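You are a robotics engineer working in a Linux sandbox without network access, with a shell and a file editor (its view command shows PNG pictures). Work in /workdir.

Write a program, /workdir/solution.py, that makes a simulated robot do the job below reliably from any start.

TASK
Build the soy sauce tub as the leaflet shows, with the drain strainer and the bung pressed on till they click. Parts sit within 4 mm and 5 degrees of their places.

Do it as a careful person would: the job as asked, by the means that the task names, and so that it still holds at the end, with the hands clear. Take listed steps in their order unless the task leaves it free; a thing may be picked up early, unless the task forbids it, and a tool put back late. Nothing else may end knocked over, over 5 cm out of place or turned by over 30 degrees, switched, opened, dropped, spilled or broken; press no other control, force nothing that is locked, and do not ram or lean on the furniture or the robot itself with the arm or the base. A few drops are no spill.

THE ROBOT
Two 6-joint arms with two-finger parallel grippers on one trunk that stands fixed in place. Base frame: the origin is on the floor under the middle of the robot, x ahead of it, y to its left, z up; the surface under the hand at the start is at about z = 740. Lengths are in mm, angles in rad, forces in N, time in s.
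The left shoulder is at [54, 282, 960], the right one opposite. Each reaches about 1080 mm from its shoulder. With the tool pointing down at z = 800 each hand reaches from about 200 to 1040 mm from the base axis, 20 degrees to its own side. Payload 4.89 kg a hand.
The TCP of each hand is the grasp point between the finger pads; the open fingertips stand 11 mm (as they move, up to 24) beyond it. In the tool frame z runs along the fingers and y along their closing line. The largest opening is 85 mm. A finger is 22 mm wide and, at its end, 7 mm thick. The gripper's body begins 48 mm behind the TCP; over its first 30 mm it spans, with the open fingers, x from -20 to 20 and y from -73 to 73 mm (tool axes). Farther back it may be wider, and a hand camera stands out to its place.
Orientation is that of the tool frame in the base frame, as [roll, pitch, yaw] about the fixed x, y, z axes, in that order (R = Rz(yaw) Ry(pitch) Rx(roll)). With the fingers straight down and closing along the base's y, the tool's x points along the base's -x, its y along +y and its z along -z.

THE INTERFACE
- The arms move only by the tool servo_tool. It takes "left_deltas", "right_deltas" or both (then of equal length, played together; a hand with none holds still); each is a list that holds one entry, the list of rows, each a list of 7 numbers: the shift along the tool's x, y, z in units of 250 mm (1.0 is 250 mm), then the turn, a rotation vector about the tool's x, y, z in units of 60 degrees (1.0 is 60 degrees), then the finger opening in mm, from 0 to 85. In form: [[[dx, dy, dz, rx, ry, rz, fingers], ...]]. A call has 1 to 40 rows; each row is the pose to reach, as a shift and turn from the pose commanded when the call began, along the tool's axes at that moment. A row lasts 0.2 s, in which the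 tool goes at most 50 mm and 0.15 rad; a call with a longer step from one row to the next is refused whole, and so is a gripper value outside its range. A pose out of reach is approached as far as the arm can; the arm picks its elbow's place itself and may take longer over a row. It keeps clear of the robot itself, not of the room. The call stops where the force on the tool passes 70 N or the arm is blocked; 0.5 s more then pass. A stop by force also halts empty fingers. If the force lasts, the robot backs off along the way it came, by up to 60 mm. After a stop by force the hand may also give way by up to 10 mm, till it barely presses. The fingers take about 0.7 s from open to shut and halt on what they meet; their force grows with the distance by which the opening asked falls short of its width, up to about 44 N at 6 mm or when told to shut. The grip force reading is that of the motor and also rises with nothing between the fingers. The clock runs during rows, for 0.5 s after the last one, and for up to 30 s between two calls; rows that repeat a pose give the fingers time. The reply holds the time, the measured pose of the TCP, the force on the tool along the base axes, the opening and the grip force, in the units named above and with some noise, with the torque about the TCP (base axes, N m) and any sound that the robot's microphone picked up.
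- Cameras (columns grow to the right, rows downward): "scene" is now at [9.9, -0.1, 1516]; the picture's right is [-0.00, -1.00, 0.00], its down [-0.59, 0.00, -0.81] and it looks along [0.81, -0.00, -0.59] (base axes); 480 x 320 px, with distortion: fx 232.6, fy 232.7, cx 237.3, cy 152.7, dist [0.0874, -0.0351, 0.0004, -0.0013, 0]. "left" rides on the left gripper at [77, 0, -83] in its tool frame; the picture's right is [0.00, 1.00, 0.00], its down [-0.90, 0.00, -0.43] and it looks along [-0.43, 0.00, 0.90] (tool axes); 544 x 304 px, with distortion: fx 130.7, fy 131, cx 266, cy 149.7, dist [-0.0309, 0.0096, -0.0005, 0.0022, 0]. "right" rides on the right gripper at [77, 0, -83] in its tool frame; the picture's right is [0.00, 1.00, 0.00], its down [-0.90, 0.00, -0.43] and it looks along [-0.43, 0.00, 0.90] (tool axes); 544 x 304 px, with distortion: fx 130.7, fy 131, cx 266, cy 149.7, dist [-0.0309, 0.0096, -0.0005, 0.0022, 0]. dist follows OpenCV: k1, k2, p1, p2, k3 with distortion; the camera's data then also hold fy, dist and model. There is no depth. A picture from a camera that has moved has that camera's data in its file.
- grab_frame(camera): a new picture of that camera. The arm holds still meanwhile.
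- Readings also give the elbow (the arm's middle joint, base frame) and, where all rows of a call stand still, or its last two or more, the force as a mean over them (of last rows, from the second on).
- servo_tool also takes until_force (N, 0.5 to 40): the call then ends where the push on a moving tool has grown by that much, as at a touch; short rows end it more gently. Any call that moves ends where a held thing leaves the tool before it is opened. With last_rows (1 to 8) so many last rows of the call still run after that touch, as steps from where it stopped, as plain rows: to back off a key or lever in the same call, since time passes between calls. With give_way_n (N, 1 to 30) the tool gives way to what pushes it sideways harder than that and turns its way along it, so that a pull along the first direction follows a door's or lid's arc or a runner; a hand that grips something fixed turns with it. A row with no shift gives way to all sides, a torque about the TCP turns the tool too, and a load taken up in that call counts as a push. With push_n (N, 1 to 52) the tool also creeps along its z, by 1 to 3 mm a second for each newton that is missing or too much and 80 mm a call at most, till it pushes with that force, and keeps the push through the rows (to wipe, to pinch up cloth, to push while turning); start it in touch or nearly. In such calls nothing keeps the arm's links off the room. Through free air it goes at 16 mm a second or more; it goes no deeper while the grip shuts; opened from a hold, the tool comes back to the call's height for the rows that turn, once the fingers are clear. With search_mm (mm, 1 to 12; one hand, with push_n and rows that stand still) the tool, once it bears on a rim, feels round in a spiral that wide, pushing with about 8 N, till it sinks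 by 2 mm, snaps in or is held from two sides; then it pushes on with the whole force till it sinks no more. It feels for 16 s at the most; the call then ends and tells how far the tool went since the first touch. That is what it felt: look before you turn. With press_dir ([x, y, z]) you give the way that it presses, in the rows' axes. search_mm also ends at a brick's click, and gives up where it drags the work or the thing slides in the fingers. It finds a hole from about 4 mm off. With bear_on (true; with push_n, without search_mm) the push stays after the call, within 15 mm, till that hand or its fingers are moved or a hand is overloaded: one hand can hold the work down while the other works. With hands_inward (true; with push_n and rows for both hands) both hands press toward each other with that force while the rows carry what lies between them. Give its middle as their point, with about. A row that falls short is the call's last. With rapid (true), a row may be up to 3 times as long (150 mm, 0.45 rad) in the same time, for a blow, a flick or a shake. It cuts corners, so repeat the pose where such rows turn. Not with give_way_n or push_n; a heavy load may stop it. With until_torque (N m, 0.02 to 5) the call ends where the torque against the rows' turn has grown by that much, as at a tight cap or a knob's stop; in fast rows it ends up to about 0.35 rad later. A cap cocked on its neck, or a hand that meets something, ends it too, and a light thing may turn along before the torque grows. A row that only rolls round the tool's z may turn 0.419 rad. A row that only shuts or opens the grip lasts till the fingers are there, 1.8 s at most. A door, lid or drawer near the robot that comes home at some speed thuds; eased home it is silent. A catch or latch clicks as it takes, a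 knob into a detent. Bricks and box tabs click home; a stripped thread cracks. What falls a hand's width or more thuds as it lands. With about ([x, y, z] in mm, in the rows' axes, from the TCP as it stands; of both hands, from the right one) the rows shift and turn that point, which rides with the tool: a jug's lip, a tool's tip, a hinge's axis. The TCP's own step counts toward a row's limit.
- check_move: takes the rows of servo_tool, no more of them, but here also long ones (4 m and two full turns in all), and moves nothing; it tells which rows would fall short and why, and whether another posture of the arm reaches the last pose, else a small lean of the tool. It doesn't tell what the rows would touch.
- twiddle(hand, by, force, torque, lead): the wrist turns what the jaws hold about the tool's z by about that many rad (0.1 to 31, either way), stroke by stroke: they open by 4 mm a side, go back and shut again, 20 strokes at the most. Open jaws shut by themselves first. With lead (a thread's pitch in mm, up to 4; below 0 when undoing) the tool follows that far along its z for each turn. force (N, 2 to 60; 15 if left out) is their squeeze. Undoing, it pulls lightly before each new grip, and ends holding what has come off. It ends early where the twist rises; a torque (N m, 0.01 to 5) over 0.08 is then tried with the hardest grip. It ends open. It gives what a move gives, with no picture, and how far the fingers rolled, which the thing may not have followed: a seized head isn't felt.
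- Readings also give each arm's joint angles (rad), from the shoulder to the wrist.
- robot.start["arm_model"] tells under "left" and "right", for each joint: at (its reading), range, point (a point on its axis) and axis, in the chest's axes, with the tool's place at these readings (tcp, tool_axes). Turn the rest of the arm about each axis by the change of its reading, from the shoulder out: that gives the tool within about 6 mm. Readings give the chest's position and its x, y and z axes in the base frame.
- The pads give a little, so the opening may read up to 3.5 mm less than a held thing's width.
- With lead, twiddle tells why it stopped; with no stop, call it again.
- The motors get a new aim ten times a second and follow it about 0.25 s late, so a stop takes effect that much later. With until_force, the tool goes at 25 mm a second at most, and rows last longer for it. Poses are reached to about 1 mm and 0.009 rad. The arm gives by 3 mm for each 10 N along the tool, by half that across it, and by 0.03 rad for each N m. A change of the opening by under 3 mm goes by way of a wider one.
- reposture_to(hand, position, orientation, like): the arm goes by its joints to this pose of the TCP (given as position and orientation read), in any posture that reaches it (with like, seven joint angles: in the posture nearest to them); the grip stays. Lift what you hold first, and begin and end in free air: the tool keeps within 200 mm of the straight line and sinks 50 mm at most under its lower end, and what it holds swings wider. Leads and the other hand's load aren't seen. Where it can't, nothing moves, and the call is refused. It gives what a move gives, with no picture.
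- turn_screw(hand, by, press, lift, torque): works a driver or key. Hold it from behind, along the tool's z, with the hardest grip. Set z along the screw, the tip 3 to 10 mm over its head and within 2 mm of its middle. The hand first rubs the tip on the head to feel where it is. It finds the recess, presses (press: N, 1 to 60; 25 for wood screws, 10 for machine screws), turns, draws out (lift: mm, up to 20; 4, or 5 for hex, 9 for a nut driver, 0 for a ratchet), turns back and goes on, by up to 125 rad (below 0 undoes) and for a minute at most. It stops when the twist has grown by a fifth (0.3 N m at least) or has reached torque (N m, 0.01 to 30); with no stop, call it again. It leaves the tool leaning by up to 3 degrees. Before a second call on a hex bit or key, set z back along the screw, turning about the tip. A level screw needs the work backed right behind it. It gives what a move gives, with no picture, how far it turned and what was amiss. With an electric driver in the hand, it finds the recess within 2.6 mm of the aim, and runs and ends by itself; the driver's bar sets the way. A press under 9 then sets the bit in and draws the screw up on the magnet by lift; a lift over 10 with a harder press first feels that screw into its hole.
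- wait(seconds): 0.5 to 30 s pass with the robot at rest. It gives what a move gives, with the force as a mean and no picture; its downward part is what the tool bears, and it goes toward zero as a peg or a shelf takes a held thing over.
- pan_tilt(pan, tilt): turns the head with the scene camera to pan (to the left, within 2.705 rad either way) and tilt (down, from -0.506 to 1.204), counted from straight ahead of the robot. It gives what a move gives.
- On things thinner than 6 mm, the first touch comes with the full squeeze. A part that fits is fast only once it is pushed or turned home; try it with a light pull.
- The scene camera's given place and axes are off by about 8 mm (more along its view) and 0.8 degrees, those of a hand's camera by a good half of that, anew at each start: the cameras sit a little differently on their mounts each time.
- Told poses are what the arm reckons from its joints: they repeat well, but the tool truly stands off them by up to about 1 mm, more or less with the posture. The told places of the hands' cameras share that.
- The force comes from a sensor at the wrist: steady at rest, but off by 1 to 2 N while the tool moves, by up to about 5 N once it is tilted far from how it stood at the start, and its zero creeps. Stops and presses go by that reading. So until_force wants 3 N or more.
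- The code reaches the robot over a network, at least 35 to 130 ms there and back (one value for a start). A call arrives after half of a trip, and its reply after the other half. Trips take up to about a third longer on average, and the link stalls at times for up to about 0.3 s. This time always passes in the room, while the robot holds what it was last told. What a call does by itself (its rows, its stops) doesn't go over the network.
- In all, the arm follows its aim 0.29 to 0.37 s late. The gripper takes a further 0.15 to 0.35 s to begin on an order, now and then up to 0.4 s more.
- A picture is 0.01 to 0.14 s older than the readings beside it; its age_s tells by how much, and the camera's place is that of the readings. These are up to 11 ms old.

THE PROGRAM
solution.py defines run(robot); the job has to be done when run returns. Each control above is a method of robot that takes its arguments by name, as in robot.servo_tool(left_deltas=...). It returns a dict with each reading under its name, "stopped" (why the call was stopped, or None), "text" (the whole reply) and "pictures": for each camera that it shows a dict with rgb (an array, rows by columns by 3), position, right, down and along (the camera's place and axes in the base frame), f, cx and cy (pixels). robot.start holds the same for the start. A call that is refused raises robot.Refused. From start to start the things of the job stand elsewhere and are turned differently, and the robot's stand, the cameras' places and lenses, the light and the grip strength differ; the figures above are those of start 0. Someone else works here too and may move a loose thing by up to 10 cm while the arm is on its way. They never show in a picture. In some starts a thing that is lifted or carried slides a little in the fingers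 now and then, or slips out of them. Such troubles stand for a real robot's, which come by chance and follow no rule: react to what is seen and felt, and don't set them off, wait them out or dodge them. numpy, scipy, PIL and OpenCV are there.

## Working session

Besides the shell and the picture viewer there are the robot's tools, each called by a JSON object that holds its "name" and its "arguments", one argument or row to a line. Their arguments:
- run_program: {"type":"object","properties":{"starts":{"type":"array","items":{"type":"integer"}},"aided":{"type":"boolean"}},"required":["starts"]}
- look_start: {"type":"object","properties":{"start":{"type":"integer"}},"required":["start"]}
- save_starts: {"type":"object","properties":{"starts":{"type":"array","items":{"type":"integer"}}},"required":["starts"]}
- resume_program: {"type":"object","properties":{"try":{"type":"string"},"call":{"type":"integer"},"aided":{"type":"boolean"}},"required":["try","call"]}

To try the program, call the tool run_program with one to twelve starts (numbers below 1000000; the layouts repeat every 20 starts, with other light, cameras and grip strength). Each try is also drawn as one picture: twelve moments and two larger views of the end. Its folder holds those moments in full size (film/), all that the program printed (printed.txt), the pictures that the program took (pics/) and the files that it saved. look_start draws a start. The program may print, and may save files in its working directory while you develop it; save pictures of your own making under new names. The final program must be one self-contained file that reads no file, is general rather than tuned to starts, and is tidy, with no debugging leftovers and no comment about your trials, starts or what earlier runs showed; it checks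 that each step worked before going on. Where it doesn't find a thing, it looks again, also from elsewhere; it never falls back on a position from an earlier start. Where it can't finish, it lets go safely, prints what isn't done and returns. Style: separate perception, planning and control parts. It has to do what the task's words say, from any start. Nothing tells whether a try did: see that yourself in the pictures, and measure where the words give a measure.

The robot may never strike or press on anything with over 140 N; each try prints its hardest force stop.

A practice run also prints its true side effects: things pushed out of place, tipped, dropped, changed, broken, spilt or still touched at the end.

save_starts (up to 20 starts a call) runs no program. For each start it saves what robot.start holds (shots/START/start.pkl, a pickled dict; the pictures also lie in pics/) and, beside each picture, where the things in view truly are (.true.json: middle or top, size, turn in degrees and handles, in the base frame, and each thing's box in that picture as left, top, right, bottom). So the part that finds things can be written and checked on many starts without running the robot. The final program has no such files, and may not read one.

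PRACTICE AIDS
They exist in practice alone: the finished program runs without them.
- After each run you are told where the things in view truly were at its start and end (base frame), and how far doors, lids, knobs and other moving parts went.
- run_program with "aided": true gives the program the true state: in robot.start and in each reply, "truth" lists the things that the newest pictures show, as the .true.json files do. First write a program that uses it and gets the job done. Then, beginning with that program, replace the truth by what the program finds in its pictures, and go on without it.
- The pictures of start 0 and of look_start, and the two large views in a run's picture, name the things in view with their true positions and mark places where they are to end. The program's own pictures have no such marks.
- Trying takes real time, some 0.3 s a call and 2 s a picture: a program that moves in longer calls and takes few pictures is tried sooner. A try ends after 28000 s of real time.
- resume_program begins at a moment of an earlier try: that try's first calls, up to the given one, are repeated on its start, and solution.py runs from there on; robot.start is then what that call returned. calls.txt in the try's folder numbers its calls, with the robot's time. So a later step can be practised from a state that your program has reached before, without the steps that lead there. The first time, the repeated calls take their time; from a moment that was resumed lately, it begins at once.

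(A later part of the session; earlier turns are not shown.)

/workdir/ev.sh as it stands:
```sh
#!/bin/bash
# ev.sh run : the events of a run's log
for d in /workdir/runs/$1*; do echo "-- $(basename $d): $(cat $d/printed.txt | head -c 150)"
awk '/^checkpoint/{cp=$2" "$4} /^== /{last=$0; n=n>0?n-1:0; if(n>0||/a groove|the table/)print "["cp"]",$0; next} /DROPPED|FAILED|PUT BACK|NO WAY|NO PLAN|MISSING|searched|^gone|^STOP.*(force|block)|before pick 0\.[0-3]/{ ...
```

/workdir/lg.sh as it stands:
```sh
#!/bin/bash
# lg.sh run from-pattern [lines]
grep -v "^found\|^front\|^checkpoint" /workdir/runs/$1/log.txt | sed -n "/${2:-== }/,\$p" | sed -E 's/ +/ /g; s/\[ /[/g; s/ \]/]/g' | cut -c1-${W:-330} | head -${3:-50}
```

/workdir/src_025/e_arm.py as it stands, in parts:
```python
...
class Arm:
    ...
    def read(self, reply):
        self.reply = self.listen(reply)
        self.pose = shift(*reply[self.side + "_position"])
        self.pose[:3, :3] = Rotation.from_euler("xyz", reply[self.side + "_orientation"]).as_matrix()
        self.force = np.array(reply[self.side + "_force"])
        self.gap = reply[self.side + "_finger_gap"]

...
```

{"name": "run_program", "arguments": {
  "starts": [38,39,40,41,42,43,44,45,46,47]
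}}

```text
start 38: the program ran to its end; ended at 725 s after 391 calls; force stops 0; side effects: none; picture: runs/026_start38/film.png
truly, at the start (base frame, mm): tub bottom middle [805.0, -52.0, 780.0], turned -96.0 degrees; stave middle [820.0, 355.0, 812.0], turned -90.0 degrees; stave middle [820.0, 307.0, 812.0], turned -90.0 degrees; stave middle [820.0, 259.0, 812.0], turned -90.0 degrees; stave middle [820.0, 211.0, 812.0], turned -90.0 degrees; stave middle [820.0, 163.0, 812.0], turned -90.0 degrees; stave middle [820.0, 115.0, 812.0], turned -90.0 degrees; stave middle [915.0, 355.0, 812.0], turned -90.0 degrees; stave middle [915.0, 307.0, 812.0], turned -90.0 degrees; stave middle [915.0, 259.0, 812.0], turned -90.0 degrees; stave middle [915.0, 211.0, 812.0], turned -90.0 degrees; stave middle [915.0, 163.0, 812.0], turned -90.0 degrees; stave middle [915.0, 115.0, 812.0], turned -90.0 degrees; broad hoop middle [871.0, -263.0, 763.0], turned -90.0 degrees; narrow hoop middle [701.0, -263.0, 758.0], turned -90.0 degrees; drip dish middle [738.0, 135.0, 757.0], turned -90.0 degrees
truly, at the end (base frame, mm): tub bottom middle [804.0, -52.0, 780.0], turned -96.0 degrees; stave middle [801.0, -109.0, 860.0], turned 144.0 degrees; stave middle [780.0, -83.0, 860.0], turned 114.0 degrees; stave middle [775.0, -49.0, 860.0], turned 84.0 degrees; stave middle [787.0, -17.0, 860.0], turned 54.0 degrees; stave middle [814.0, 4.0, 860.0], turned 24.0 degrees; stave middle [847.0, 10.0, 860.0], turned -6.0 degrees; broad hoop middle [841.0, -56.0, 825.0], turned -65.0 degrees; narrow hoop middle [839.0, -56.0, 902.0], turned -82.0 degrees; drip dish middle [718.0, -43.0, 763.0], turned -95.0 degrees; wooden tap middle [748.0, -46.0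, 783.0], turned -96.0 degrees; tap key middle [737.0, -46.0, 793.0], turned -96.0 degrees; tub lid middle [839.0, -57.0, 932.0], turned -95.0 degrees; bung middle [839.0, -57.0, 933.0], turned -81.0 degrees; hoop board middle [788.0, -325.0, 754.0], turned -90.0 degrees
The tub is built.

start 39: the program ran to its end; ended at 892 s after 407 calls; force stops 0; side effects: none; picture: runs/026_start39/film.png
truly, at the start (base frame, mm): tub bottom middle [821.0, -58.0, 780.0], turned -91.0 degrees; stave middle [820.0, 355.0, 812.0], turned -90.0 degrees; stave middle [820.0, 307.0, 812.0], turned -90.0 degrees; stave middle [820.0, 259.0, 812.0], turned -90.0 degrees; stave middle [820.0, 211.0, 812.0], turned -90.0 degrees; stave middle [820.0, 163.0, 812.0], turned -90.0 degrees; stave middle [820.0, 115.0, 812.0], turned -90.0 degrees; stave middle [915.0, 355.0, 812.0], turned -90.0 degrees; stave middle [915.0, 307.0, 812.0], turned -90.0 degrees; stave middle [915.0, 259.0, 812.0], turned -90.0 degrees; stave middle [915.0, 211.0, 812.0], turned -90.0 degrees; stave middle [915.0, 163.0, 812.0], turned -90.0 degrees; stave middle [915.0, 115.0, 812.0], turned -90.0 degrees; broad hoop middle [871.0, -263.0, 763.0], turned -90.0 degrees; narrow hoop middle [701.0, -263.0, 758.0], turned -90.0 degrees; drip dish middle [738.0, 135.0, 757.0], turned -90.0 degrees
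truly, at the end (base frame, mm): tub bottom middle [822.0, -59.0, 780.0], turned -91.0 degrees; stave middle [824.0, -116.0, 860.0], turned 150.0 degrees; stave middle [800.0, -92.0, 860.0], turned 119.0 degrees; stave middle [792.0, -59.0, 860.0], turned 89.0 degrees; stave middle [801.0, -27.0, 860.0], turned 59.0 degrees; stave middle [858.0, 6.0, 860.0], turned -1.0 degrees; stave middle [825.0, -3.0, 860.0], turned 30.0 degrees; broad hoop middle [856.0, -59.0, 825.0], turned -62.0 degrees; narrow hoop middle [857.0, -61.0, 902.0], turned -75.0 degrees; drip dish middle [732.0, -58.0, 763.0], turned -89.0 degrees; wooden tap middle [765.0, -59.0, 783.0], turned -90.0 degrees; tap key middle [754.0, -58.0, 793.0], turned -91.0 degrees; tub lid middle [858.0, -60.0, 932.0], turned -91.0 degrees; bung middle [858.0, -60.0, 933.0], turned -103.0 degrees; hoop board middle [788.0, -325.0, 754.0], turned -90.0 degrees
The tub is built.

start 40: the program ran to its end; ended at 731 s after 369 calls; force stops 0; side effects: none; picture: runs/026_start40/film.png
truly, at the start (base frame, mm): tub bottom middle [836.0, -36.0, 780.0], turned -81.0 degrees; stave middle [819.0, 354.0, 812.0], turned -90.0 degrees; stave middle [819.0, 306.0, 812.0], turned -90.0 degrees; stave middle [819.0, 258.0, 812.0], turned -90.0 degrees; stave middle [819.0, 210.0, 812.0], turned -90.0 degrees; stave middle [818.0, 162.0, 812.0], turned -90.0 degrees; stave middle [818.0, 114.0, 812.0], turned -90.0 degrees; stave middle [914.0, 354.0, 812.0], turned -90.0 degrees; stave middle [914.0, 306.0, 812.0], turned -90.0 degrees; stave middle [914.0, 258.0, 812.0], turned -90.0 degrees; stave middle [914.0, 210.0, 812.0], turned -90.0 degrees; stave middle [913.0, 162.0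, 812.0], turned -90.0 degrees; stave middle [913.0, 114.0, 812.0], turned -90.0 degrees; broad hoop middle [868.0, -255.0, 763.0], turned -89.0 degrees; narrow hoop middle [698.0, -259.0, 758.0], turned -89.0 degrees; drip dish middle [736.0, 134.0, 757.0], turned -90.0 degrees
truly, at the end (base frame, mm): tub bottom middle [836.0, -36.0, 780.0], turned -81.0 degrees; stave middle [848.0, -92.0, 860.0], turned 158.0 degrees; stave middle [820.0, -72.0, 860.0], turned 129.0 degrees; stave middle [807.0, -41.0, 860.0], turned 99.0 degrees; stave middle [810.0, -7.0, 860.0], turned 69.0 degrees; stave middle [831.0, 21.0, 860.0], turned 39.0 degrees; stave middle [895.0, 31.0, 860.0], turned -21.0 degrees; stave middle [861.0, 34.0, 860.0], turned 9.0 degrees; broad hoop middle [872.0, -32.0, 825.0], turned -20.0 degrees; narrow hoop middle [871.0, -30.0, 902.0], turned -80.0 degrees; drip dish middle [748.0, -50.0, 763.0], turned -99.0 degrees; wooden tap middle [779.0, -45.0, 783.0], turned -82.0 degrees; tap key middle [768.0, -46.0, 793.0], turned -82.0 degrees; tub lid middle [872.0, -29.0, 932.0], turned -81.0 degrees; bung middle [872.0, -29.0, 933.0], turned -98.0 degrees; hoop board middle [786.0, -319.0, 754.0], turned -89.0 degrees
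The tub is built.

start 41: the program ran to its end; ended at 712 s after 349 calls; force stops 0; side effects: none; picture: runs/026_start41/film.png
truly, at the start (base frame, mm): tub bottom middle [809.0, -21.0, 780.0], turned -92.0 degrees; stave middle [820.0, 355.0, 812.0], turned -90.0 degrees; stave middle [820.0, 307.0, 812.0], turned -90.0 degrees; stave middle [820.0, 259.0, 812.0], turned -90.0 degrees; stave middle [820.0, 211.0, 812.0], turned -90.0 degrees; stave middle [820.0, 163.0, 812.0], turned -90.0 degrees; stave middle [820.0, 115.0, 812.0], turned -90.0 degrees; stave middle [915.0, 355.0, 812.0], turned -90.0 degrees; stave middle [915.0, 307.0, 812.0], turned -90.0 degrees; stave middle [915.0, 259.0, 812.0], turned -90.0 degrees; stave middle [915.0, 211.0, 812.0], turned -90.0 degrees; stave middle [915.0, 163.0, 812.0], turned -90.0 degrees; stave middle [915.0, 115.0, 812.0], turned -90.0 degrees; broad hoop middle [871.0, -263.0, 763.0], turned -90.0 degrees; narrow hoop middle [701.0, -263.0, 758.0], turned -90.0 degrees; drip dish middle [738.0, 135.0, 757.0], turned -90.0 degrees
truly, at the end (base frame, mm): tub bottom middle [809.0, -22.0, 780.0], turned -91.0 degrees; stave middle [811.0, -79.0, 860.0], turned 148.0 degrees; stave middle [788.0, -55.0, 860.0], turned 119.0 degrees; stave middle [780.0, -22.0, 860.0], turned 89.0 degrees; stave middle [790.0, 11.0, 860.0], turned 58.0 degrees; stave middle [814.0, 34.0, 860.0], turned 28.0 degrees; broad hoop middle [846.0, -24.0, 825.0], turned -63.0 degrees; narrow hoop middle [845.0, -22.0, 902.0], turned -76.0 degrees; drip dish middle [721.0, -21.0, 763.0], turned -89.0 degrees; wooden tap middle [753.0, -21.0, 783.0], turned -92.0 degrees; tap key middle [742.0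, -20.0, 793.0], turned -91.0 degrees; tub lid middle [846.0, -21.0, 932.0], turned -91.0 degrees; bung middle [846.0, -21.0, 933.0], turned -78.0 degrees; hoop board middle [788.0, -325.0, 754.0], turned -90.0 degrees
The tub is built.

start 42: the program ran to its end; ended at 739 s after 354 calls; force stops 0; side effects: none; picture: runs/026_start42/film.png
truly, at the start (base frame, mm): tub bottom middle [824.0, -30.0, 780.0], turned -95.0 degrees; stave middle [820.0, 355.0, 812.0], turned -90.0 degrees; stave middle [820.0, 307.0, 812.0], turned -90.0 degrees; stave middle [820.0, 259.0, 812.0], turned -90.0 degrees; stave middle [820.0, 211.0, 812.0], turned -90.0 degrees; stave middle [820.0, 163.0, 812.0], turned -90.0 degrees; stave middle [820.0, 115.0, 812.0], turned -90.0 degrees; stave middle [915.0, 355.0, 812.0], turned -90.0 degrees; stave middle [915.0, 307.0, 812.0], turned -90.0 degrees; stave middle [915.0, 259.0, 812.0], turned -90.0 degrees; stave middle [915.0, 211.0, 812.0], turned -90.0 degrees; stave middle [915.0, 163.0, 812.0], turned -90.0 degrees; stave middle [915.0, 115.0, 812.0], turned -90.0 degrees; broad hoop middle [871.0, -263.0, 763.0], turned -90.0 degrees; narrow hoop middle [701.0, -263.0, 758.0], turned -90.0 degrees; drip dish middle [738.0, 135.0, 757.0], turned -90.0 degrees
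truly, at the end (base frame, mm): tub bottom middle [824.0, -30.0, 780.0], turned -95.0 degrees; stave middle [821.0, -87.0, 860.0], turned 144.0 degrees; stave middle [800.0, -61.0, 860.0], turned 115.0 degrees; stave middle [794.0, -27.0, 860.0], turned 84.0 degrees; stave middle [806.0, 5.0, 860.0], turned 55.0 degrees; stave middle [832.0, 27.0, 860.0], turned 25.0 degrees; broad hoop middle [859.0, -33.0, 825.0], turned -35.0 degrees; narrow hoop middle [858.0, -33.0, 902.0], turned -64.0 degrees; drip dish middle [735.0, -21.0, 763.0], turned -94.0 degrees; wooden tap middle [766.0, -24.0, 783.0], turned -96.0 degrees; tap key middle [755.0, -22.0, 793.0], turned -96.0 degrees; tub lid middle [860.0, -33.0, 931.0], turned -95.0 degrees; bung middle [860.0, -33.0, 933.0], turned -51.0 degrees; hoop board middle [788.0, -325.0, 754.0], turned -90.0 degrees
The tub is built.

start 43: the program ran to its end; ended at 688 s after 342 calls; force stops 0; side effects: none; picture: runs/026_start43/film.png
truly, at the start (base frame, mm): tub bottom middle [805.0, -55.0, 780.0], turned -99.0 degrees; stave middle [820.0, 355.0, 812.0], turned -90.0 degrees; stave middle [820.0, 307.0, 812.0], turned -90.0 degrees; stave middle [820.0, 259.0, 812.0], turned -90.0 degrees; stave middle [820.0, 211.0, 812.0], turned -90.0 degrees; stave middle [820.0, 163.0, 812.0], turned -90.0 degrees; stave middle [820.0, 115.0, 812.0], turned -90.0 degrees; stave middle [915.0, 355.0, 812.0], turned -90.0 degrees; stave middle [915.0, 307.0, 812.0], turned -90.0 degrees; stave middle [915.0, 259.0, 812.0], turned -90.0 degrees; stave middle [915.0, 211.0, 812.0], turned -90.0 degrees; stave middle [915.0, 163.0, 812.0], turned -90.0 degrees; stave middle [915.0, 115.0,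 812.0], turned -90.0 degrees; broad hoop middle [871.0, -263.0, 763.0], turned -90.0 degrees; narrow hoop middle [701.0, -263.0, 758.0], turned -90.0 degrees; drip dish middle [738.0, 135.0, 757.0], turned -90.0 degrees
truly, at the end (base frame, mm): tub bottom middle [807.0, -57.0, 780.0], turned -98.0 degrees; stave middle [801.0, -114.0, 860.0], turned 141.0 degrees; stave middle [781.0, -86.0, 860.0], turned 111.0 degrees; stave middle [777.0, -53.0, 860.0], turned 81.0 degrees; stave middle [791.0, -22.0, 860.0], turned 51.0 degrees; stave middle [818.0, -2.0, 860.0], turned 22.0 degrees; broad hoop middle [843.0, -64.0, 825.0], turned -68.0 degrees; narrow hoop middle [842.0, -62.0, 902.0], turned -83.0 degrees; drip dish middle [719.0, -44.0, 763.0], turned -99.0 degrees; wooden tap middle [751.0, -49.0, 783.0], turned -98.0 degrees; tap key middle [740.0, -48.0, 793.0], turned -99.0 degrees; tub lid middle [842.0, -63.0, 932.0], turned -98.0 degrees; bung middle [842.0, -63.0, 933.0], turned -98.0 degrees; hoop board middle [788.0, -325.0, 754.0], turned -90.0 degrees
The tub is built.

start 44: the program ran to its end; ended at 642 s after 329 calls; force stops 0; side effects: none; picture: runs/026_start44/film.png
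truly, at the start (base frame, mm): tub bottom middle [832.0, -32.0, 780.0], turned -92.0 degrees; stave middle [820.0, 355.0, 812.0], turned -90.0 degrees; stave middle [820.0, 307.0, 812.0], turned -90.0 degrees; stave middle [820.0, 259.0, 812.0], turned -90.0 degrees; stave middle [820.0, 211.0, 812.0], turned -90.0 degrees; stave middle [820.0, 163.0, 812.0], turned -90.0 degrees; stave middle [820.0, 115.0, 812.0], turned -90.0 degrees; stave middle [915.0, 355.0, 812.0], turned -90.0 degrees; stave middle [915.0, 307.0, 812.0], turned -90.0 degrees; stave middle [915.0, 259.0, 812.0], turned -90.0 degrees; stave middle [915.0, 211.0, 812.0], turned -90.0 degrees; stave middle [915.0, 163.0, 812.0], turned -90.0 degrees; stave middle [915.0, 115.0, 812.0], turned -90.0 degrees; broad hoop middle [867.0, -256.0, 763.0], turned -90.0 degrees; narrow hoop middle [697.0, -257.0, 758.0], turned -90.0 degrees; drip dish middle [738.0, 135.0, 757.0], turned -90.0 degrees
truly, at the end (base frame, mm): tub bottom middle [832.0, -32.0, 780.0], turned -92.0 degrees; stave middle [834.0, -88.0, 860.0], turned 147.0 degrees; stave middle [810.0, -64.0, 860.0], turned 118.0 degrees; stave middle [803.0, -30.0, 860.0], turned 88.0 degrees; stave middle [813.0, 2.0, 860.0], turned 58.0 degrees; stave middle [837.0, 25.0, 860.0], turned 28.0 degrees; broad hoop middle [867.0, -34.0, 825.0], turned -31.0 degrees; narrow hoop middle [867.0, -34.0, 902.0], turned -76.0 degrees; drip dish middle [743.0, -29.0, 763.0], turned -91.0 degrees; wooden tap middle [776.0, -30.0, 783.0], turned -91.0 degrees; tap key middle [765.0, -30.0, 793.0], turned -92.0 degrees; tub lid middle [869.0, -33.0, 932.0], turned -92.0 degrees; bung middle [869.0, -33.0, 933.0], turned -45.0 degrees; hoop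 board middle [785.0, -318.0, 754.0], turned -90.0 degrees
The tub is built.

start 45: the program ran to its end; ended at 750 s after 358 calls; force stops 0; side effects: none; picture: runs/026_start45/film.png
truly, at the start (base frame, mm): tub bottom middle [813.0, -32.0, 780.0], turned -90.0 degrees; stave middle [820.0, 355.0, 812.0], turned -90.0 degrees; stave middle [820.0, 307.0, 812.0], turned -90.0 degrees; stave middle [820.0, 259.0, 812.0], turned -90.0 degrees; stave middle [820.0, 211.0, 812.0], turned -90.0 degrees; stave middle [820.0, 163.0, 812.0], turned -90.0 degrees; stave middle [820.0, 115.0, 812.0], turned -90.0 degrees; stave middle [915.0, 355.0, 812.0], turned -90.0 degrees; stave middle [915.0, 307.0, 812.0], turned -90.0 degrees; stave middle [915.0, 259.0, 812.0], turned -90.0 degrees; stave middle [915.0, 211.0, 812.0], turned -90.0 degrees; stave middle [915.0, 163.0, 812.0], turned -90.0 degrees; stave middle [915.0, 115.0, 812.0], turned -90.0 degrees; broad hoop middle [871.0, -263.0, 763.0], turned -90.0 degrees; narrow hoop middle [701.0, -263.0, 758.0], turned -90.0 degrees; drip dish middle [738.0, 135.0, 757.0], turned -90.0 degrees
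truly, at the end (base frame, mm): tub bottom middle [813.0, -32.0, 780.0], turned -90.0 degrees; stave middle [817.0, -89.0, 860.0], turned 151.0 degrees; stave middle [793.0, -64.0, 860.0], turned 120.0 degrees; stave middle [784.0, -32.0, 860.0], turned 90.0 degrees; stave middle [792.0, 1.0, 860.0], turned 59.0 degrees; stave middle [817.0, 25.0, 860.0], turned 30.0 degrees; stave middle [849.0, 34.0, 860.0], turned 1.0 degrees; broad hoop middle [850.0, -32.0, 825.0], turned -60.0 degrees; narrow hoop middle [849.0, -31.0, 902.0], turned -76.0 degrees; drip dish middle [724.0, -32.0, 763.0], turned -90.0 degrees; wooden tap middle [757.0, -32.0, 783.0], turned -90.0 degrees; tap key middle [746.0, -31.0, 793.0], turned -90.0 degrees; tub lid middle [849.0, -31.0, 932.0], turned -90.0 degrees; bung middle [848.0, -31.0, 933.0], turned -78.0 degrees; hoop board middle [788.0, -325.0, 754.0], turned -90.0 degrees
The tub is built.

start 46: the program ran to its end; ended at 698 s after 355 calls; force stops 0; side effects: none; picture: runs/026_start46/film.png
truly, at the start (base frame, mm): tub bottom middle [827.0, -51.0, 780.0], turned -82.0 degrees; stave middle [820.0, 355.0, 812.0], turned -90.0 degrees; stave middle [820.0, 307.0, 812.0], turned -90.0 degrees; stave middle [820.0, 259.0, 812.0], turned -90.0 degrees; stave middle [820.0, 211.0, 812.0], turned -90.0 degrees; stave middle [820.0, 163.0, 812.0], turned -90.0 degrees; stave middle [820.0, 115.0, 812.0], turned -90.0 degrees; stave middle [915.0, 355.0, 812.0], turned -90.0 degrees; stave middle [915.0, 307.0, 812.0], turned -90.0 degrees; stave middle [915.0, 259.0, 812.0], turned -90.0 degrees; stave middle [915.0, 211.0, 812.0], turned -90.0 degrees; stave middle [915.0, 163.0, 812.0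], turned -90.0 degrees; stave middle [915.0, 115.0, 812.0], turned -90.0 degrees; broad hoop middle [872.0, -262.0, 763.0], turned -91.0 degrees; narrow hoop middle [702.0, -260.0, 758.0], turned -91.0 degrees; drip dish middle [738.0, 135.0, 757.0], turned -90.0 degrees
truly, at the end (base frame, mm): tub bottom middle [827.0, -50.0, 780.0], turned -82.0 degrees; stave middle [838.0, -107.0, 860.0], turned 158.0 degrees; stave middle [811.0, -86.0, 860.0], turned 128.0 degrees; stave middle [798.0, -54.0, 860.0], turned 98.0 degrees; stave middle [802.0, -20.0, 860.0], turned 68.0 degrees; stave middle [823.0, 7.0, 860.0], turned 37.0 degrees; stave middle [854.0, 20.0, 860.0], turned 7.0 degrees; broad hoop middle [863.0, -46.0, 825.0], turned -52.0 degrees; narrow hoop middle [863.0, -45.0, 902.0], turned -67.0 degrees; drip dish middle [739.0, -62.0, 763.0], turned -96.0 degrees; wooden tap middle [771.0, -57.0, 783.0], turned -83.0 degrees; tap key middle [760.0, -58.0, 793.0], turned -82.0 degrees; tub lid middle [864.0, -47.0, 932.0], turned -82.0 degrees; bung middle [864.0, -47.0, 933.0], turned -97.0 degrees; hoop board middle [788.0, -323.0, 754.0], turned -91.0 degrees
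The tub is built.

start 47: the program ran to its end; ended at 716 s after 356 calls; force stops 0; side effects: none; picture: runs/026_start47/film.png
truly, at the start (base frame, mm): tub bottom middle [838.0, -63.0, 780.0], turned -96.0 degrees; stave middle [820.0, 355.0, 812.0], turned -90.0 degrees; stave middle [820.0, 307.0, 812.0], turned -90.0 degrees; stave middle [820.0, 259.0, 812.0], turned -90.0 degrees; stave middle [820.0, 211.0, 812.0], turned -90.0 degrees; stave middle [820.0, 163.0, 812.0], turned -90.0 degrees; stave middle [820.0, 115.0, 812.0], turned -90.0 degrees; stave middle [915.0, 355.0, 812.0], turned -90.0 degrees; stave middle [915.0, 307.0, 812.0], turned -90.0 degrees; stave middle [915.0, 259.0, 812.0], turned -90.0 degrees; stave middle [915.0, 211.0, 812.0], turned -90.0 degrees; stave middle [915.0, 163.0, 812.0], turned -90.0 degrees; stave middle [915.0, 115.0, 812.0], turned -90.0 degrees; broad hoop middle [871.0, -263.0, 763.0], turned -90.0 degrees; narrow hoop middle [701.0, -263.0, 758.0], turned -90.0 degrees; drip dish middle [738.0, 135.0, 757.0], turned -90.0 degrees
truly, at the end (base frame, mm): tub bottom middle [838.0, -63.0, 780.0], turned -96.0 degrees; stave middle [835.0, -121.0, 860.0], turned 143.0 degrees; stave middle [814.0, -94.0, 860.0], turned 114.0 degrees; stave middle [809.0, -60.0, 860.0], turned 84.0 degrees; stave middle [821.0, -28.0, 860.0], turned 53.0 degrees; stave middle [882.0, -2.0, 860.0], turned -6.0 degrees; stave middle [848.0, -7.0, 860.0], turned 24.0 degrees; broad hoop middle [874.0, -68.0, 825.0], turned -37.0 degrees; narrow hoop middle [874.0, -67.0, 902.0], turned -82.0 degrees; drip dish middle [750.0, -53.0, 763.0], turned -96.0 degrees; wooden tap middle [782.0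, -57.0, 783.0], turned -97.0 degrees; tap key middle [771.0, -56.0, 793.0], turned -97.0 degrees; tub lid middle [874.0, -67.0, 932.0], turned -96.0 degrees; bung middle [874.0, -67.0, 933.0], turned -82.0 degrees; hoop board middle [788.0, -325.0, 754.0], turned -90.0 degrees
The tub is built.
```

```bash
cd /workdir; cp -r src src_026; ./ev.sh 026 | cut -c1-120; python - <<'E'
import glob,re,numpy as np
num=lambda s:[float(x) for x in re.findall(r'-?\d+\.?\d*',s)]
R=[]
for f in sorted(glob.glob('/workdir/runs/026*/log.txt')):
    for blk in open(f).read().split('\n== ')[1:]:
        L=blk.split('\n')
        t=[l for l in L if l.startswith('touch')]
        if t: R.append((num(L[0])[-3],num(t[0])[0],num(t[0])[-1],int(f.split('start')[1][:2])))
        if any('NO TOUCH' in l for l in L): print('no touch',f,L[0])
R=np.array(R); print(len(R))
for lo,hi in ((0,4),(4,12),(12,22),(22,32),(32,42),(42,70)):
    m=(R[:,0]>=lo)&(R[:,0]<hi); print(lo,hi,m.sum(),'%.1f +- %.1f  [%.1f %.1f]'%(R[m,1].mean(),R[m,1].std(),R[m,1].min(),R[m,1].max()))
print('gap',R[:,2].min(),R[:,2].max())
E
```

```text
-- 026_start38: The tub is built.
[0 32] == drain strainer right [902.4 -413.3] 0.00 36 25.80
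 PUT BACK
[1 87] == drain strainer right [902.3 -412.6] 0.00 36 147.10
-- 026_start39: The tub is built.
[5 107] == stave 2 right [818.1 162.5] 40.00 11 234.90
 DROPPED [870.6 -0.9 938.8]
 searched stave 0.90 [880.5 104. 804.3] 31.52 -3.00 3
[6 132] == a groove left [853.6 106.7] 40.00 36.80 284.40
-- 026_start40: The tub is built.
[13 237] == stave 10 left [816.5 306.1] 30.00 11 462.20
 DROPPED [816.9 298.4 921.3]
 searched stave 0.82 [821.2 302. 812.5] 3.30 -0.49 3
[14 262] == stave 10 left [816.3 302.2] 25.00 11 511.80
-- 026_start41: The tub is built.
-- 026_start42: The tub is built.
-- 026_start43: The tub is built.
-- 026_start44: The tub is built.
-- 026_start45: The tub is built.
-- 026_start46: The tub is built.
[18 301] == lid left [699.4 296.3] 25.00 12 549.90
 before pick 0.29 354 [-0.2 -0.5 0. 0. 0. 0.1]
 searched lid 0.80 [686.7 268.7 766.8] 0.00 179.59 3
[19 322] == lid left [686.7 268.7] 25.00 12 634.20
-- 026_start47: The tub is built.
[0 32] == drain strainer right [901.5 -413.] 10.00 36 26.90
 PICK FAILED [0.2 -0.7 20.7] [-0.1 1.4 2.4]
 searched drain strainer 0.65 [894.9 -442.9 764.1] 14.57 177.88 3
[1 55] == drain strainer right [894.3 -446.3] 10.00 36 106.20
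120
0 4 10 -0.7 +- 0.4  [-1.3 -0.2]
4 12 10 -0.5 +- 0.3  [-0.9 0.1]
12 22 3 -0.6 +- 0.3  [-0.9 -0.3]
22 32 53 -0.2 +- 0.4  [-0.9 0.9]
32 42 29 0.1 +- 0.5  [-0.7 1.1]
42 70 15 0.1 +- 0.4  [-0.6 0.8]
gap 0.0 0.0
```

View /workdir/runs/026_start39/film.png

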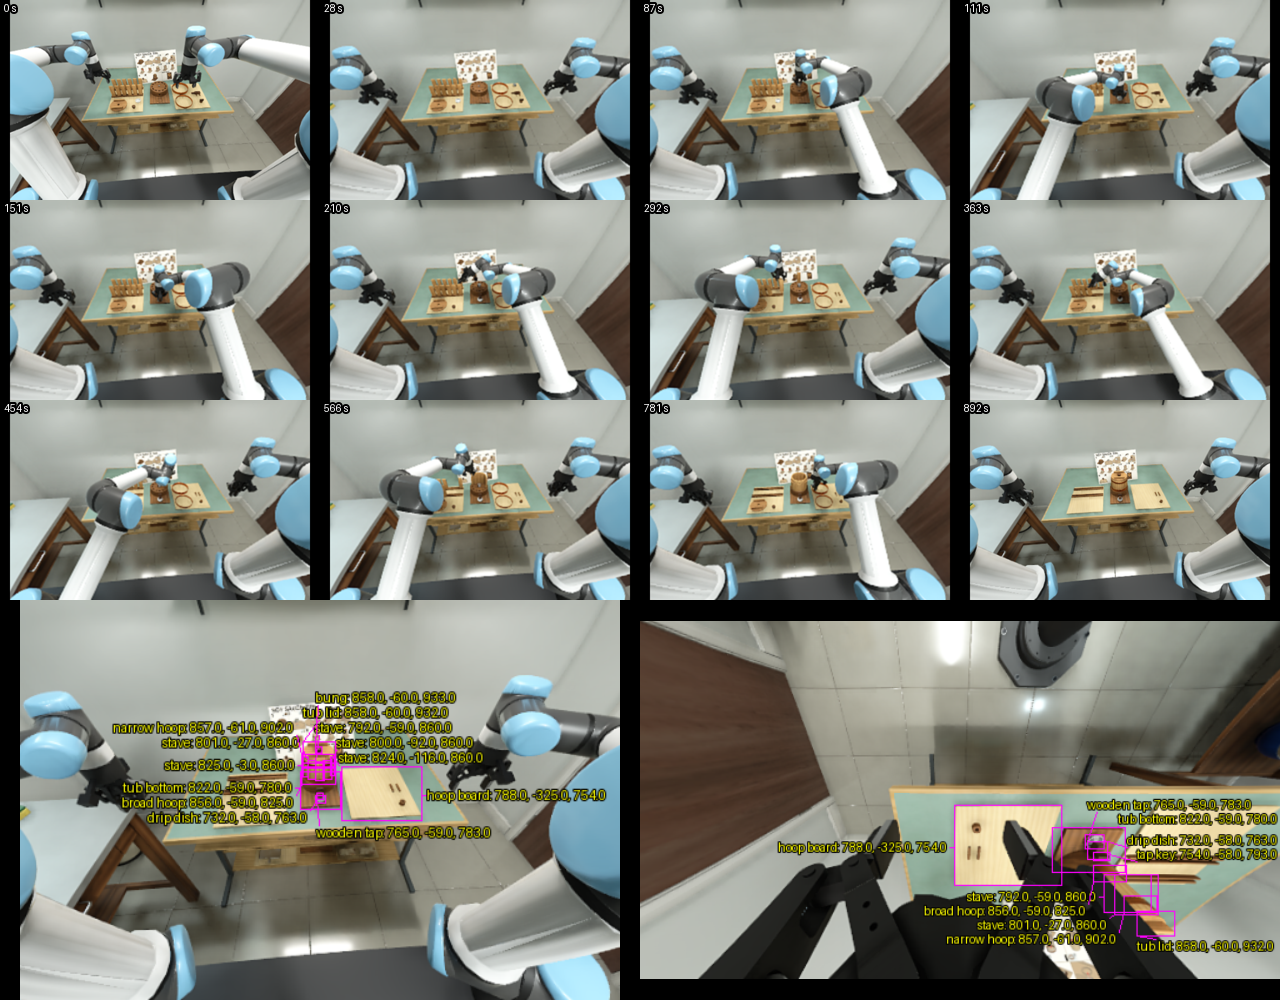

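```bash
cd /workdir; W=170 ./lg.sh 026_start38 "== drain" 75 | grep -v "view\|^follow"; echo; W=170 ./lg.sh 026_start47 "== drain" 50 | grep -v "view\|^follow"
```

```text
== drain strainer right [902.4 -413.3] 0.00 36 25.80
before pick 0.68 137 [-0.6 0.4 0. 0. 0. -0.2]
gripped 35.60 [0.6 0.1 1.3] [-0.4 -0.2 0.5]
lifted True 19.84 [-0.3 0. -0.7]
in hand 0.58 [1.1 1. -0.1 0.1 -0.7 -0.]
SLID? 0.71 [5.7 1.5 -6.9 0.7 -6.2 -0.]
tub 0.85 [0. -0.8 0.1 -0. -0. 0.2]
in hand 0.74 [-0.6 0.2 0.9 -0.1 0.4 0.]
tub 0.88 [0. -0.2 0.2 -0. 0. 0.]
mouth 4 [-0.5 -0.5 -0.1] [-0.3 0. -0.3]
push 9 2.80 [-0.5 -0.1 2.8] [0. -0.4 1.5]
push 15 2.70 [-0.4 0. 2.7] [0. 0. 0.7]
push 25 2.00 [-0.4 0. 2.] [-4.4 -2.3 18.9]
push 25 -8.79 [1.6 1.3 -8.8] [3.6 3.3 16.1]
in hand 0.60 [0.5 0.2 0.8 0. -0.7 -0.]
SLID? 0.60 [0.5 0.2 0.8 0. -0.7 -0.]
tub 0.90 [-0.4 -0.5 0.3 -0. -0. -0.]
mouth 6 [0.3 -0.2 -2.4] [0.5 -0.1 -0.4]
push 9 -2.00 [0.3 -0.3 -2.] [0.4 -0.2 1.3]
push 15 -3.60 [1.4 0.7 -3.6] [2.2 2.2 8.]
push 25 -8.90 [1.6 1.5 -8.9] [4.3 5.3 5.7]
push 25 -8.90 [1.6 1.5 -8.9] [4.6 5.4 4.6]
in hand 0.61 [0.8 0.3 0.9 0. -0.7 -0.]
SLID? 0.61 [0.8 0.3 0.9 0. -0.7 -0.]
tub 0.89 [-0.2 0. 0.2 -0. -0. -0.]
mouth 8 [0.8 0.2 -0.3] [0.4 0.3 -0.5]
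push 9 -3.49 [1.1 0.8 -3.5] [0.6 0. 1.1]
push 15 -7.59 [1.6 1.2 -7.6] [1.7 3.2 0.9]
push 25 -7.69 [1.7 1.2 -7.7] [1.6 3.4 0.5]
push 25 -7.99 [1.5 1.3 -8.] [2.9 2.8 2.1]
in hand 0.59 [0.7 0.3 0.8 0.1 -0.7 0.]
SLID? 0.59 [0.7 0.3 0.8 0.1 -0.7 0.]
tub 0.88 [0.1 -0.1 0.2 0. -0. -0.]
mouth 8 [0.4 0.4 -0.3] [-0.2 0.2 0.]
push 9 -3.82 [1.6 1.1 -3.8] [2.5 2.5 7.7]
push 15 -8.92 [1.5 1.3 -8.9] [4.4 5.2 5.]
push 25 -8.92 [1.5 1.3 -8.9] [4.6 5.5 3.5]
push 25 -8.92 [1.5 1.3 -8.9] [4.6 5.4 3.1]
in hand 0.54 [0.1 0.1 0.7 0. -0.6 -0.]
SLID? 0.54 [0.1 0.1 0.7 0. -0.6 -0.]
tub 0.89 [-0.3 -0.2 0.1 0. 0. 0.]
PUT BACK
in hand 0.52 [0.9 0.3 0.4 -0.1 -0.2 -0.]
SLID? 0.69 [0.8 -0.3 2.1 0.6 -5.6 -0.1]
mouth 4 [0.4 -0.5 -0.1] [0.2 -0.3 -0.2]
push 5 -8.43 [0.4 0.2 -8.4] [0.5 0.3 0.3]
== drain strainer right [902.3 -412.6] 0.00 36 147.10
before pick 0.63 103 [2.2 -1.2 -0.2 0. 0. 1.2]
gripped 35.60 [0.5 0.1 -0.5] [-0.2 -0.1 0.9]
lifted True 18.80 [-0.2 0.1 -0.3]
in hand 0.65 [-1.4 0.4 1.3 0.3 1.4 -0.]
SLID? 0.65 [-1.4 0.4 1.3 0.3 1.4 -0.]
tub 0.90 [0.5 0.1 0.1 -0. -0. -0.1]
mouth 4 [-0. -0.6 0.2] [-0.2 0.4 0.4]
push 9 1.82 [0.6 -0.5 1.8] [-0.1 0.5 1.8]
push 15 1.82 [0.6 -0.4 1.8] [-0.6 0.4 1.9]
push 25 -6.28 [2.2 0.1 -6.3] [4.1 1.8 3.7]

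== drain strainer right [901.5 -413.] 10.00 36 26.90
before pick 0.43 133 [-1. 0.8 -0. 0. 0. -0.2]
PICK FAILED [0.2 -0.7 20.7] [-0.1 1.4 2.4]
identify drain strainer free 0.70 [894.2 -442.8 765.3] 14.57 hints [5.1 37.5]
identify drain strainer free 0.64 [895. -443.1 763.9] 14.78 hints [0. 36.7 65.2]
searched drain strainer 0.65 [894.9 -442.9 764.1] 14.57 177.88 3
== drain strainer right [894.3 -446.3] 10.00 36 106.20
before pick 0.67 118 [-0.1 -0.9 0.3 -0.3 -0.1 0.1]
gripped 35.90 [-0.6 -0.4 0.3] [0.3 0.2 0.7]
lifted True 18.77 [0. 0.2 -0.2]
in hand 0.63 [0.1 -0.2 0.2 -0.4 0.1 -0.]
SLID? 0.63 [0.1 -0.2 0.2 -0.4 0.1 -0.]
tub 0.86 [0.5 -2.1 0.1 0. 0.1 -0.1]
mouth 4 [0.4 -0.4 0.4] [0. 0.7 0.]
push 9 11.10 [0.5 -0.5 11.1] [0.3 0.5 1.6]
heard snap
push 15 -0.20 [0.3 -0.5 -0.2] [-0.2 0.4 1.4]
tub 0.83 [0. 0.3 -0. -0. 0. 0.]
after drain strainer 0.89 140 [0.2 -0.5 0.7 0.9 -0.6 -0.1]
== drip dish left [737. 135.2] 0.00 48 70.30
before pick 0.66 150 [0.3 -0.2 0.2 0. 0. 0.1]
gripped 47.20 [0.5 -0. 0.8] [-0.3 0. 2.3]
lifted True 19.65 [0.1 0. -0.5]
in hand 0.76 [0.2 -0. 0.8 -0.1 -0.2 0.]
tub 0.68 [-1.1 -1. 0.2 -0.1 0. -0.1]
mouth 4 [0.3 0.6 -0.] [-0.5 -0.2 0.1]
push 4 0.89 [0.8 0.2 0.9] [-0.1 0.5 0.9]
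push 7 0.89 [0.7 0.2 0.9] [0.4 0.2 1.3]
tub 0.65 [0.1 0.4 -0.1 -0.2 0.1 0.1]
after drip dish 0.81 150 [1. -0. 0.5 -0.1 -0.6 0.]
== spigot right [786.4 -379.4] 0.00 22 134.30
before pick 0.85 151 [-1.5 -0.6 -0.1 0. 0. -0.4]
```

```bash
cd /workdir; W=170 ./lg.sh 026_start38 "PUT BACK" 60 | grep -v "^follow" | awk '/== drip/{exit} {print}'; grep -c "" runs/026_start38/calls.txt; sed -n '30,48p' runs/026_start38/calls.txt | cut -c1-200; grep -h "heard" runs/026_start38/log.txt; python - <<'E'
import glob,re,numpy as np
num=lambda s:[float(x) for x in re.findall(r'-?\d+\.?\d*',s)]
for name in ('drain strainer','bung'):
  print(name)
  for f in sorted(glob.glob('/workdir/runs/02[0-6]*/log.txt')):
    if '5_start32' in f: continue
    for blk in open(f).read().split('\n== ')[1:]:
        L=blk.split('\n')
        if not L[0].startswith(name): continue
        ih=[num(l) for l in L if l.startswith('in hand')]; sl=[num(l) for l in L if l.startswith('SLID')]
        if not ih: continue
        seq=[('S' if l.startswith('SEARCH') else l.split()[1][:4] if l.startswith('heard') else '%.0f:%.1f'%tuple(num(l)[:2])) for l in L if l.startswith(('push','heard','SEARCH'))]
        j=sl and sl[0][0]>ih[0][0]+.01
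        if j or len(seq)>3 or name[0]=='d': print(' ',f.split('/')[-2][1:].replace('start',''),'l%.0f'%num(L[0])[-3],'ih %.2f'%ih[0][0],('JUMP '+str(sl[0][:7])) if j else '',' '.join(seq[:9]))
E
```

```text
PUT BACK
 view 22 126.10
in hand 0.52 [0.9 0.3 0.4 -0.1 -0.2 -0.]
SLID? 0.69 [0.8 -0.3 2.1 0.6 -5.6 -0.1]
mouth 4 [0.4 -0.5 -0.1] [0.2 -0.3 -0.2]
push 5 -8.43 [0.4 0.2 -8.4] [0.5 0.3 0.3]
 view 23 139.20
 view 24 141.00
 view 25 143.40
 view 26 145.20
 view 27 147.10
== drain strainer right [902.3 -412.6] 0.00 36 147.10
 view 28 152.10
before pick 0.63 103 [2.2 -1.2 -0.2 0. 0. 1.2]
gripped 35.60 [0.5 0.1 -0.5] [-0.2 -0.1 0.9]
lifted True 18.80 [-0.2 0.1 -0.3]
 view 29 162.00
in hand 0.65 [-1.4 0.4 1.3 0.3 1.4 -0.]
SLID? 0.65 [-1.4 0.4 1.3 0.3 1.4 -0.]
tub 0.90 [0.5 0.1 0.1 -0. -0. -0.1]
mouth 4 [-0. -0.6 0.2] [-0.2 0.4 0.4]
push 9 1.82 [0.6 -0.5 1.8] [-0.1 0.5 1.8]
push 15 1.82 [0.6 -0.4 1.8] [-0.6 0.4 1.9]
push 25 -6.28 [2.2 0.1 -6.3] [4.1 1.8 3.7]
heard snap
push 25 -6.48 [2.5 0.2 -6.5] [6.3 3.4 6.1]
 view 30 173.90
tub 0.94 [-0.5 -0.3 0.1 -0. -0. -0.]
after drain strainer 0.85 109 [-0.4 -0.2 -0.9 -0.1 0.8 -0.]
391
30 43.9 s grab_frame
31 47.0 s servo_tool
32 47.1 s grab_frame
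33 69.1 s servo_tool
34 72.2 s servo_tool
35 72.3 s grab_frame
36 74.8 s servo_tool
37 76.3 s servo_tool
38 78.2 s servo_tool
39 82.1 s servo_tool
40 82.2 s grab_frame
41 83.9 s servo_tool
42 83.9 s grab_frame
43 85.3 s servo_tool
44 87.0 s servo_tool
45 88.5 s servo_tool
46 90.2 s servo_tool
47 91.9 s servo_tool
48 93.8 s servo_tool
heard snap
heard thud
heard snap
drain strainer
  20_14 l10 ih 0.70  9:6.5 snap 15:-1.4
  20_15 l5 ih 0.83  snap 9:-0.2
  20_16 l0 ih 0.72  snap 9:0.4
  20_17 l5 ih 0.63 JUMP [0.8, 2.2, 1.0, -2.8, -0.8, 4.7, -0.0] 9:8.3 snap 15:0.6
  20_18 l0 ih 0.75  snap 9:-1.1
  20_24 l10 ih 0.80  snap 9:-0.1
  20_25 l5 ih 0.67  snap 9:0.6
  21_19 l5 ih 0.74  9:7.8 snap 15:0.3
  21_21 l5 ih 0.69  snap 9:0.1
  21_22 l10 ih 0.69  snap 9:-0.1
  21_23 l0 ih 0.72  snap 9:-0.8
  21_26 l5 ih 0.68  snap 9:-2.8
  21_27 l10 ih 0.68  snap 9:-0.4
  25_28 l10 ih 0.62 JUMP [0.75, 2.8, 1.3, -2.0, -0.6, -1.2, -0.2] snap 9:0.2
  25_29 l10 ih 0.68  snap 9:-0.2
  25_30 l5 ih 0.70  snap 9:-1.1
  25_31 l5 ih 0.60 JUMP [0.79, 4.6, 1.4, -5.3, 0.9, -5.6, 0.1] 9:4.0 15:-4.7 snap 25:-5.7
  25_33 l5 ih 0.72  snap 9:-0.8
  25_34 l10 ih 0.71  snap 9:0.5
  25_35 l5 ih 0.63 JUMP [0.77, 2.4, 0.7, -2.0, -0.8, -2.1, -0.0] snap 9:0.3
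  25_36 l5 ih 0.74  snap 9:-0.8
  25_37 l5 ih 0.74  snap 9:-0.1
  26_38 l0 ih 0.58 JUMP [0.71, 5.7, 1.5, -6.9, 0.7, -6.2, -0.0] 9:2.8 15:2.7 25:2.0 25:-8.8 9:-2.0 15:-3.6 25:-8.9 25:-8.9 9:-3.5
  26_38 l0 ih 0.65  9:1.8 15:1.8 25:-6.3 snap 25:-6.5
  26_39 l5 ih 0.76  snap 9:-0.1
  26_40 l10 ih 0.77  snap 9:-0.5
  26_41 l5 ih 0.77  snap 9:0.2
  26_42 l10 ih 0.66  snap 9:-0.6
  26_43 l0 ih 0.70  snap 9:-0.6
  26_44 l10 ih 0.66  snap 9:0.0
  26_45 l5 ih 0.65  snap 9:0.0
  26_46 l10 ih 0.69  snap 9:-0.8
  26_47 l10 ih 0.63  9:11.1 snap 15:-0.2
bung
  20_15 l25 ih 0.67  9:11.7 snap 15:2.9 25:2.0 25:-2.7
  20_16 l15 ih 0.82  snap 9:5.1 15:2.7 25:2.5
  20_18 l50 ih 0.75  9:14.5 15:12.2 S 9:6.9 15:6.2 snap 25:1.3 25:-2.2
  25_30 l25 ih 0.78  snap 9:4.2 15:1.2 25:-2.7
  25_34 l25 ih 0.67  9:10.7 snap 15:1.0 25:0.8
  26_38 l20 ih 0.64 JUMP [0.78, -0.7, 0.8, 2.1, -2.5, -1.0, -0.0] snap 9:0.4
  26_39 l25 ih 0.70  9:11.9 snap 15:1.7 25:1.4
  26_42 l20 ih 0.64 JUMP [0.79, 0.4, -1.3, -0.1, -2.6, -0.6, -0.0] snap 9:0.3
  26_46 l20 ih 0.80  snap 9:2.9 15:1.1 25:0.4
  26_47 l25 ih 0.69  snap 9:3.6 15:1.1 25:0.8
```

```bash
cd /workdir; python - <<'E'
import glob,re,numpy as np,collections
np.set_printoptions(precision=2,suppress=True,linewidth=200)
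num=lambda s:[float(x) for x in re.findall(r'-?\d+\.?\d*',s)]
BP=collections.defaultdict(list); AF=collections.defaultdict(list); N=collections.Counter()
for f in sorted(glob.glob('/workdir/runs/02[0-6]*/log.txt')):
    if '5_start32' in f: continue
    for blk in open(f).read().split('\n== ')[1:]:
        L=blk.split('\n'); name=re.sub(r' (\d+ )?(left|right).*','',L[0])
        bp=[num(l) for l in L if l.startswith('before pick')]
        ok=any(l.startswith('lifted True') for l in L)
        if bp: BP[name].append((bp[0][0],ok,f.split('/')[-2][1:].replace('start','')))
        af=[num(l)[0] for l in L if l.startswith('after')]
        if af: AF[name].append(af[0])
        if name in('drain strainer','stave','bung','a groove','the table'): continue
        ih=[num(l) for l in L if l.startswith('in hand')]; sl=[num(l) for l in L if l.startswith('SLID')]
        if not ih: continue
        N[name]+=1
        seq=[('S' if l.startswith('SEARCH') else '%.0f:%.1f'%tuple(num(l)[:2])) for l in L if l.startswith(('push','SEARCH'))]
        j=sl and sl[0][0]>ih[0][0]+.01
        if j and 'hoop' not in name: print(name,f.split('/')[-2][1:].replace('start',''),'l%.0f'%num(L[0])[-3],'ih %.2f'%ih[0][0],('JUMP '+str(sl[0][:7])) if j else '',' '.join(seq[:9]))
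print(N)
for k,v in BP.items():
    good=sorted(s for s,ok,_ in v if ok); print(k,len(good),'good lowest',good[:5],'median',np.median(good),'| bad',[(s,r) for s,ok,r in v if not ok],'| after',sorted(AF[k])[:4])
E
```

```text
drip dish 21_22 l5 ih 0.62 JUMP [0.78, 2.3, 0.3, 1.4, 1.4, -3.1, 0.0] 4:6.4 7:5.9 S 4:2.9 7:2.8 4:6.9 7:6.7 S 4:3.3
spigot 22_23 l0 ih 0.52 JUMP [0.72, 0.8, -0.2, -5.9, 0.7, 6.3, 0.3] 3:28.6 3:28.5 S 3:-0.9
spigot key 23_27 l60 ih 0.49 JUMP [0.76, 3.3, -0.5, -17.0, 0.1, -11.1, 0.5] 5:4.8 8:3.9 8:3.8 S 5:-6.5
spigot key 25_34 l0 ih 0.58 JUMP [0.88, 3.7, -0.2, -6.1, 0.0, -1.9, -0.3] 5:14.1 8:14.0 S 5:-3.2
spigot key 26_38 l0 ih 0.54 JUMP [0.74, 2.7, -0.4, -1.4, 0.1, -3.6, -0.2] 5:-0.5
spigot key 26_40 l0 ih 0.59 JUMP [0.84, 4.0, 0.5, -4.5, 0.5, -2.3, 0.1] 5:13.2 8:13.1 S 5:-4.0
spigot key 26_41 l0 ih 0.63 JUMP [0.78, 2.6, 0.4, -2.2, 0.3, -2.2, 0.3] 5:-0.3
spigot key 26_44 l0 ih 0.59 JUMP [0.79, 2.3, 0.4, -1.3, 0.5, -2.8, -0.4] 5:16.7 8:16.7 S 5:-0.9
spigot key 26_47 l0 ih 0.58 JUMP [0.72, 2.0, -0.1, 0.2, 0.1, -3.5, -0.2] 5:17.9 8:17.8 S 5:0.0
Counter({'drip dish': 33, 'spigot': 32, 'spigot key': 30, 'broad hoop': 29, 'narrow hoop': 29, 'lid': 28})
drain strainer 35 good lowest [0.53, 0.58, 0.59, 0.61, 0.63] median 0.78 | bad [(0.38, '25_30'), (0.47, '25_36'), (0.43, '26_47')] | after [0.66, 0.66, 0.73, 0.75]
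drip dish 36 good lowest [0.57, 0.65, 0.66, 0.68, 0.73] median 0.86 | bad [] | after [0.7, 0.78, 0.79, 0.81]
spigot 36 good lowest [0.46, 0.84, 0.85, 0.86, 0.87] median 0.91 | bad [] | after [0.79, 0.81, 0.86, 0.87]
spigot key 32 good lowest [0.5, 0.63, 0.71, 0.83, 0.84] median 0.9 | bad [] | after [0.51, 0.52, 0.53, 0.56]
stave 379 good lowest [0.45, 0.48, 0.5, 0.5, 0.51] median 0.74 | bad [(0.25, '20_25'), (0.2, '20_25'), (0.45, '25_29')] | after [0.45, 0.49, 0.54, 0.55]
a groove 11 good lowest [0.76, 0.76, 0.79, 0.8, 0.8] median 0.86 | bad [] | after [0.62, 0.69, 0.7, 0.73]
broad hoop 31 good lowest [0.59, 0.6, 0.61, 0.65, 0.65] median 0.73 | bad [(0.29, '21_19')] | after [0.55, 0.57, 0.64, 0.64]
narrow hoop 29 good lowest [0.53, 0.58, 0.59, 0.63, 0.65] median 0.74 | bad [] | after [0.58, 0.6, 0.6, 0.7]
lid 32 good lowest [0.48, 0.51, 0.56, 0.6, 0.6] median 0.74 | bad [(0.29, '26_46')] | after [0.61, 0.62, 0.63, 0.65]
bung 27 good lowest [0.68, 0.81, 0.81, 0.84, 0.85] median 0.9 | bad [] | after [0.73, 0.76, 0.8, 0.85]
the table 12 good lowest [0.69, 0.72, 0.76, 0.78, 0.82] median 0.835 | bad [(0.44, '21_26'), (0.36, '21_26'), (0.35, '21_26'), (0.48, '21_26'), (0.44, '21_26'), (0.48, '21_26'), (0.53, '21_26'), (0.54, '21_26'), (0.67, '21_26'), (0.58, '21_26')] | after [0.68, 0.7, 0.73, 0.78]
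```

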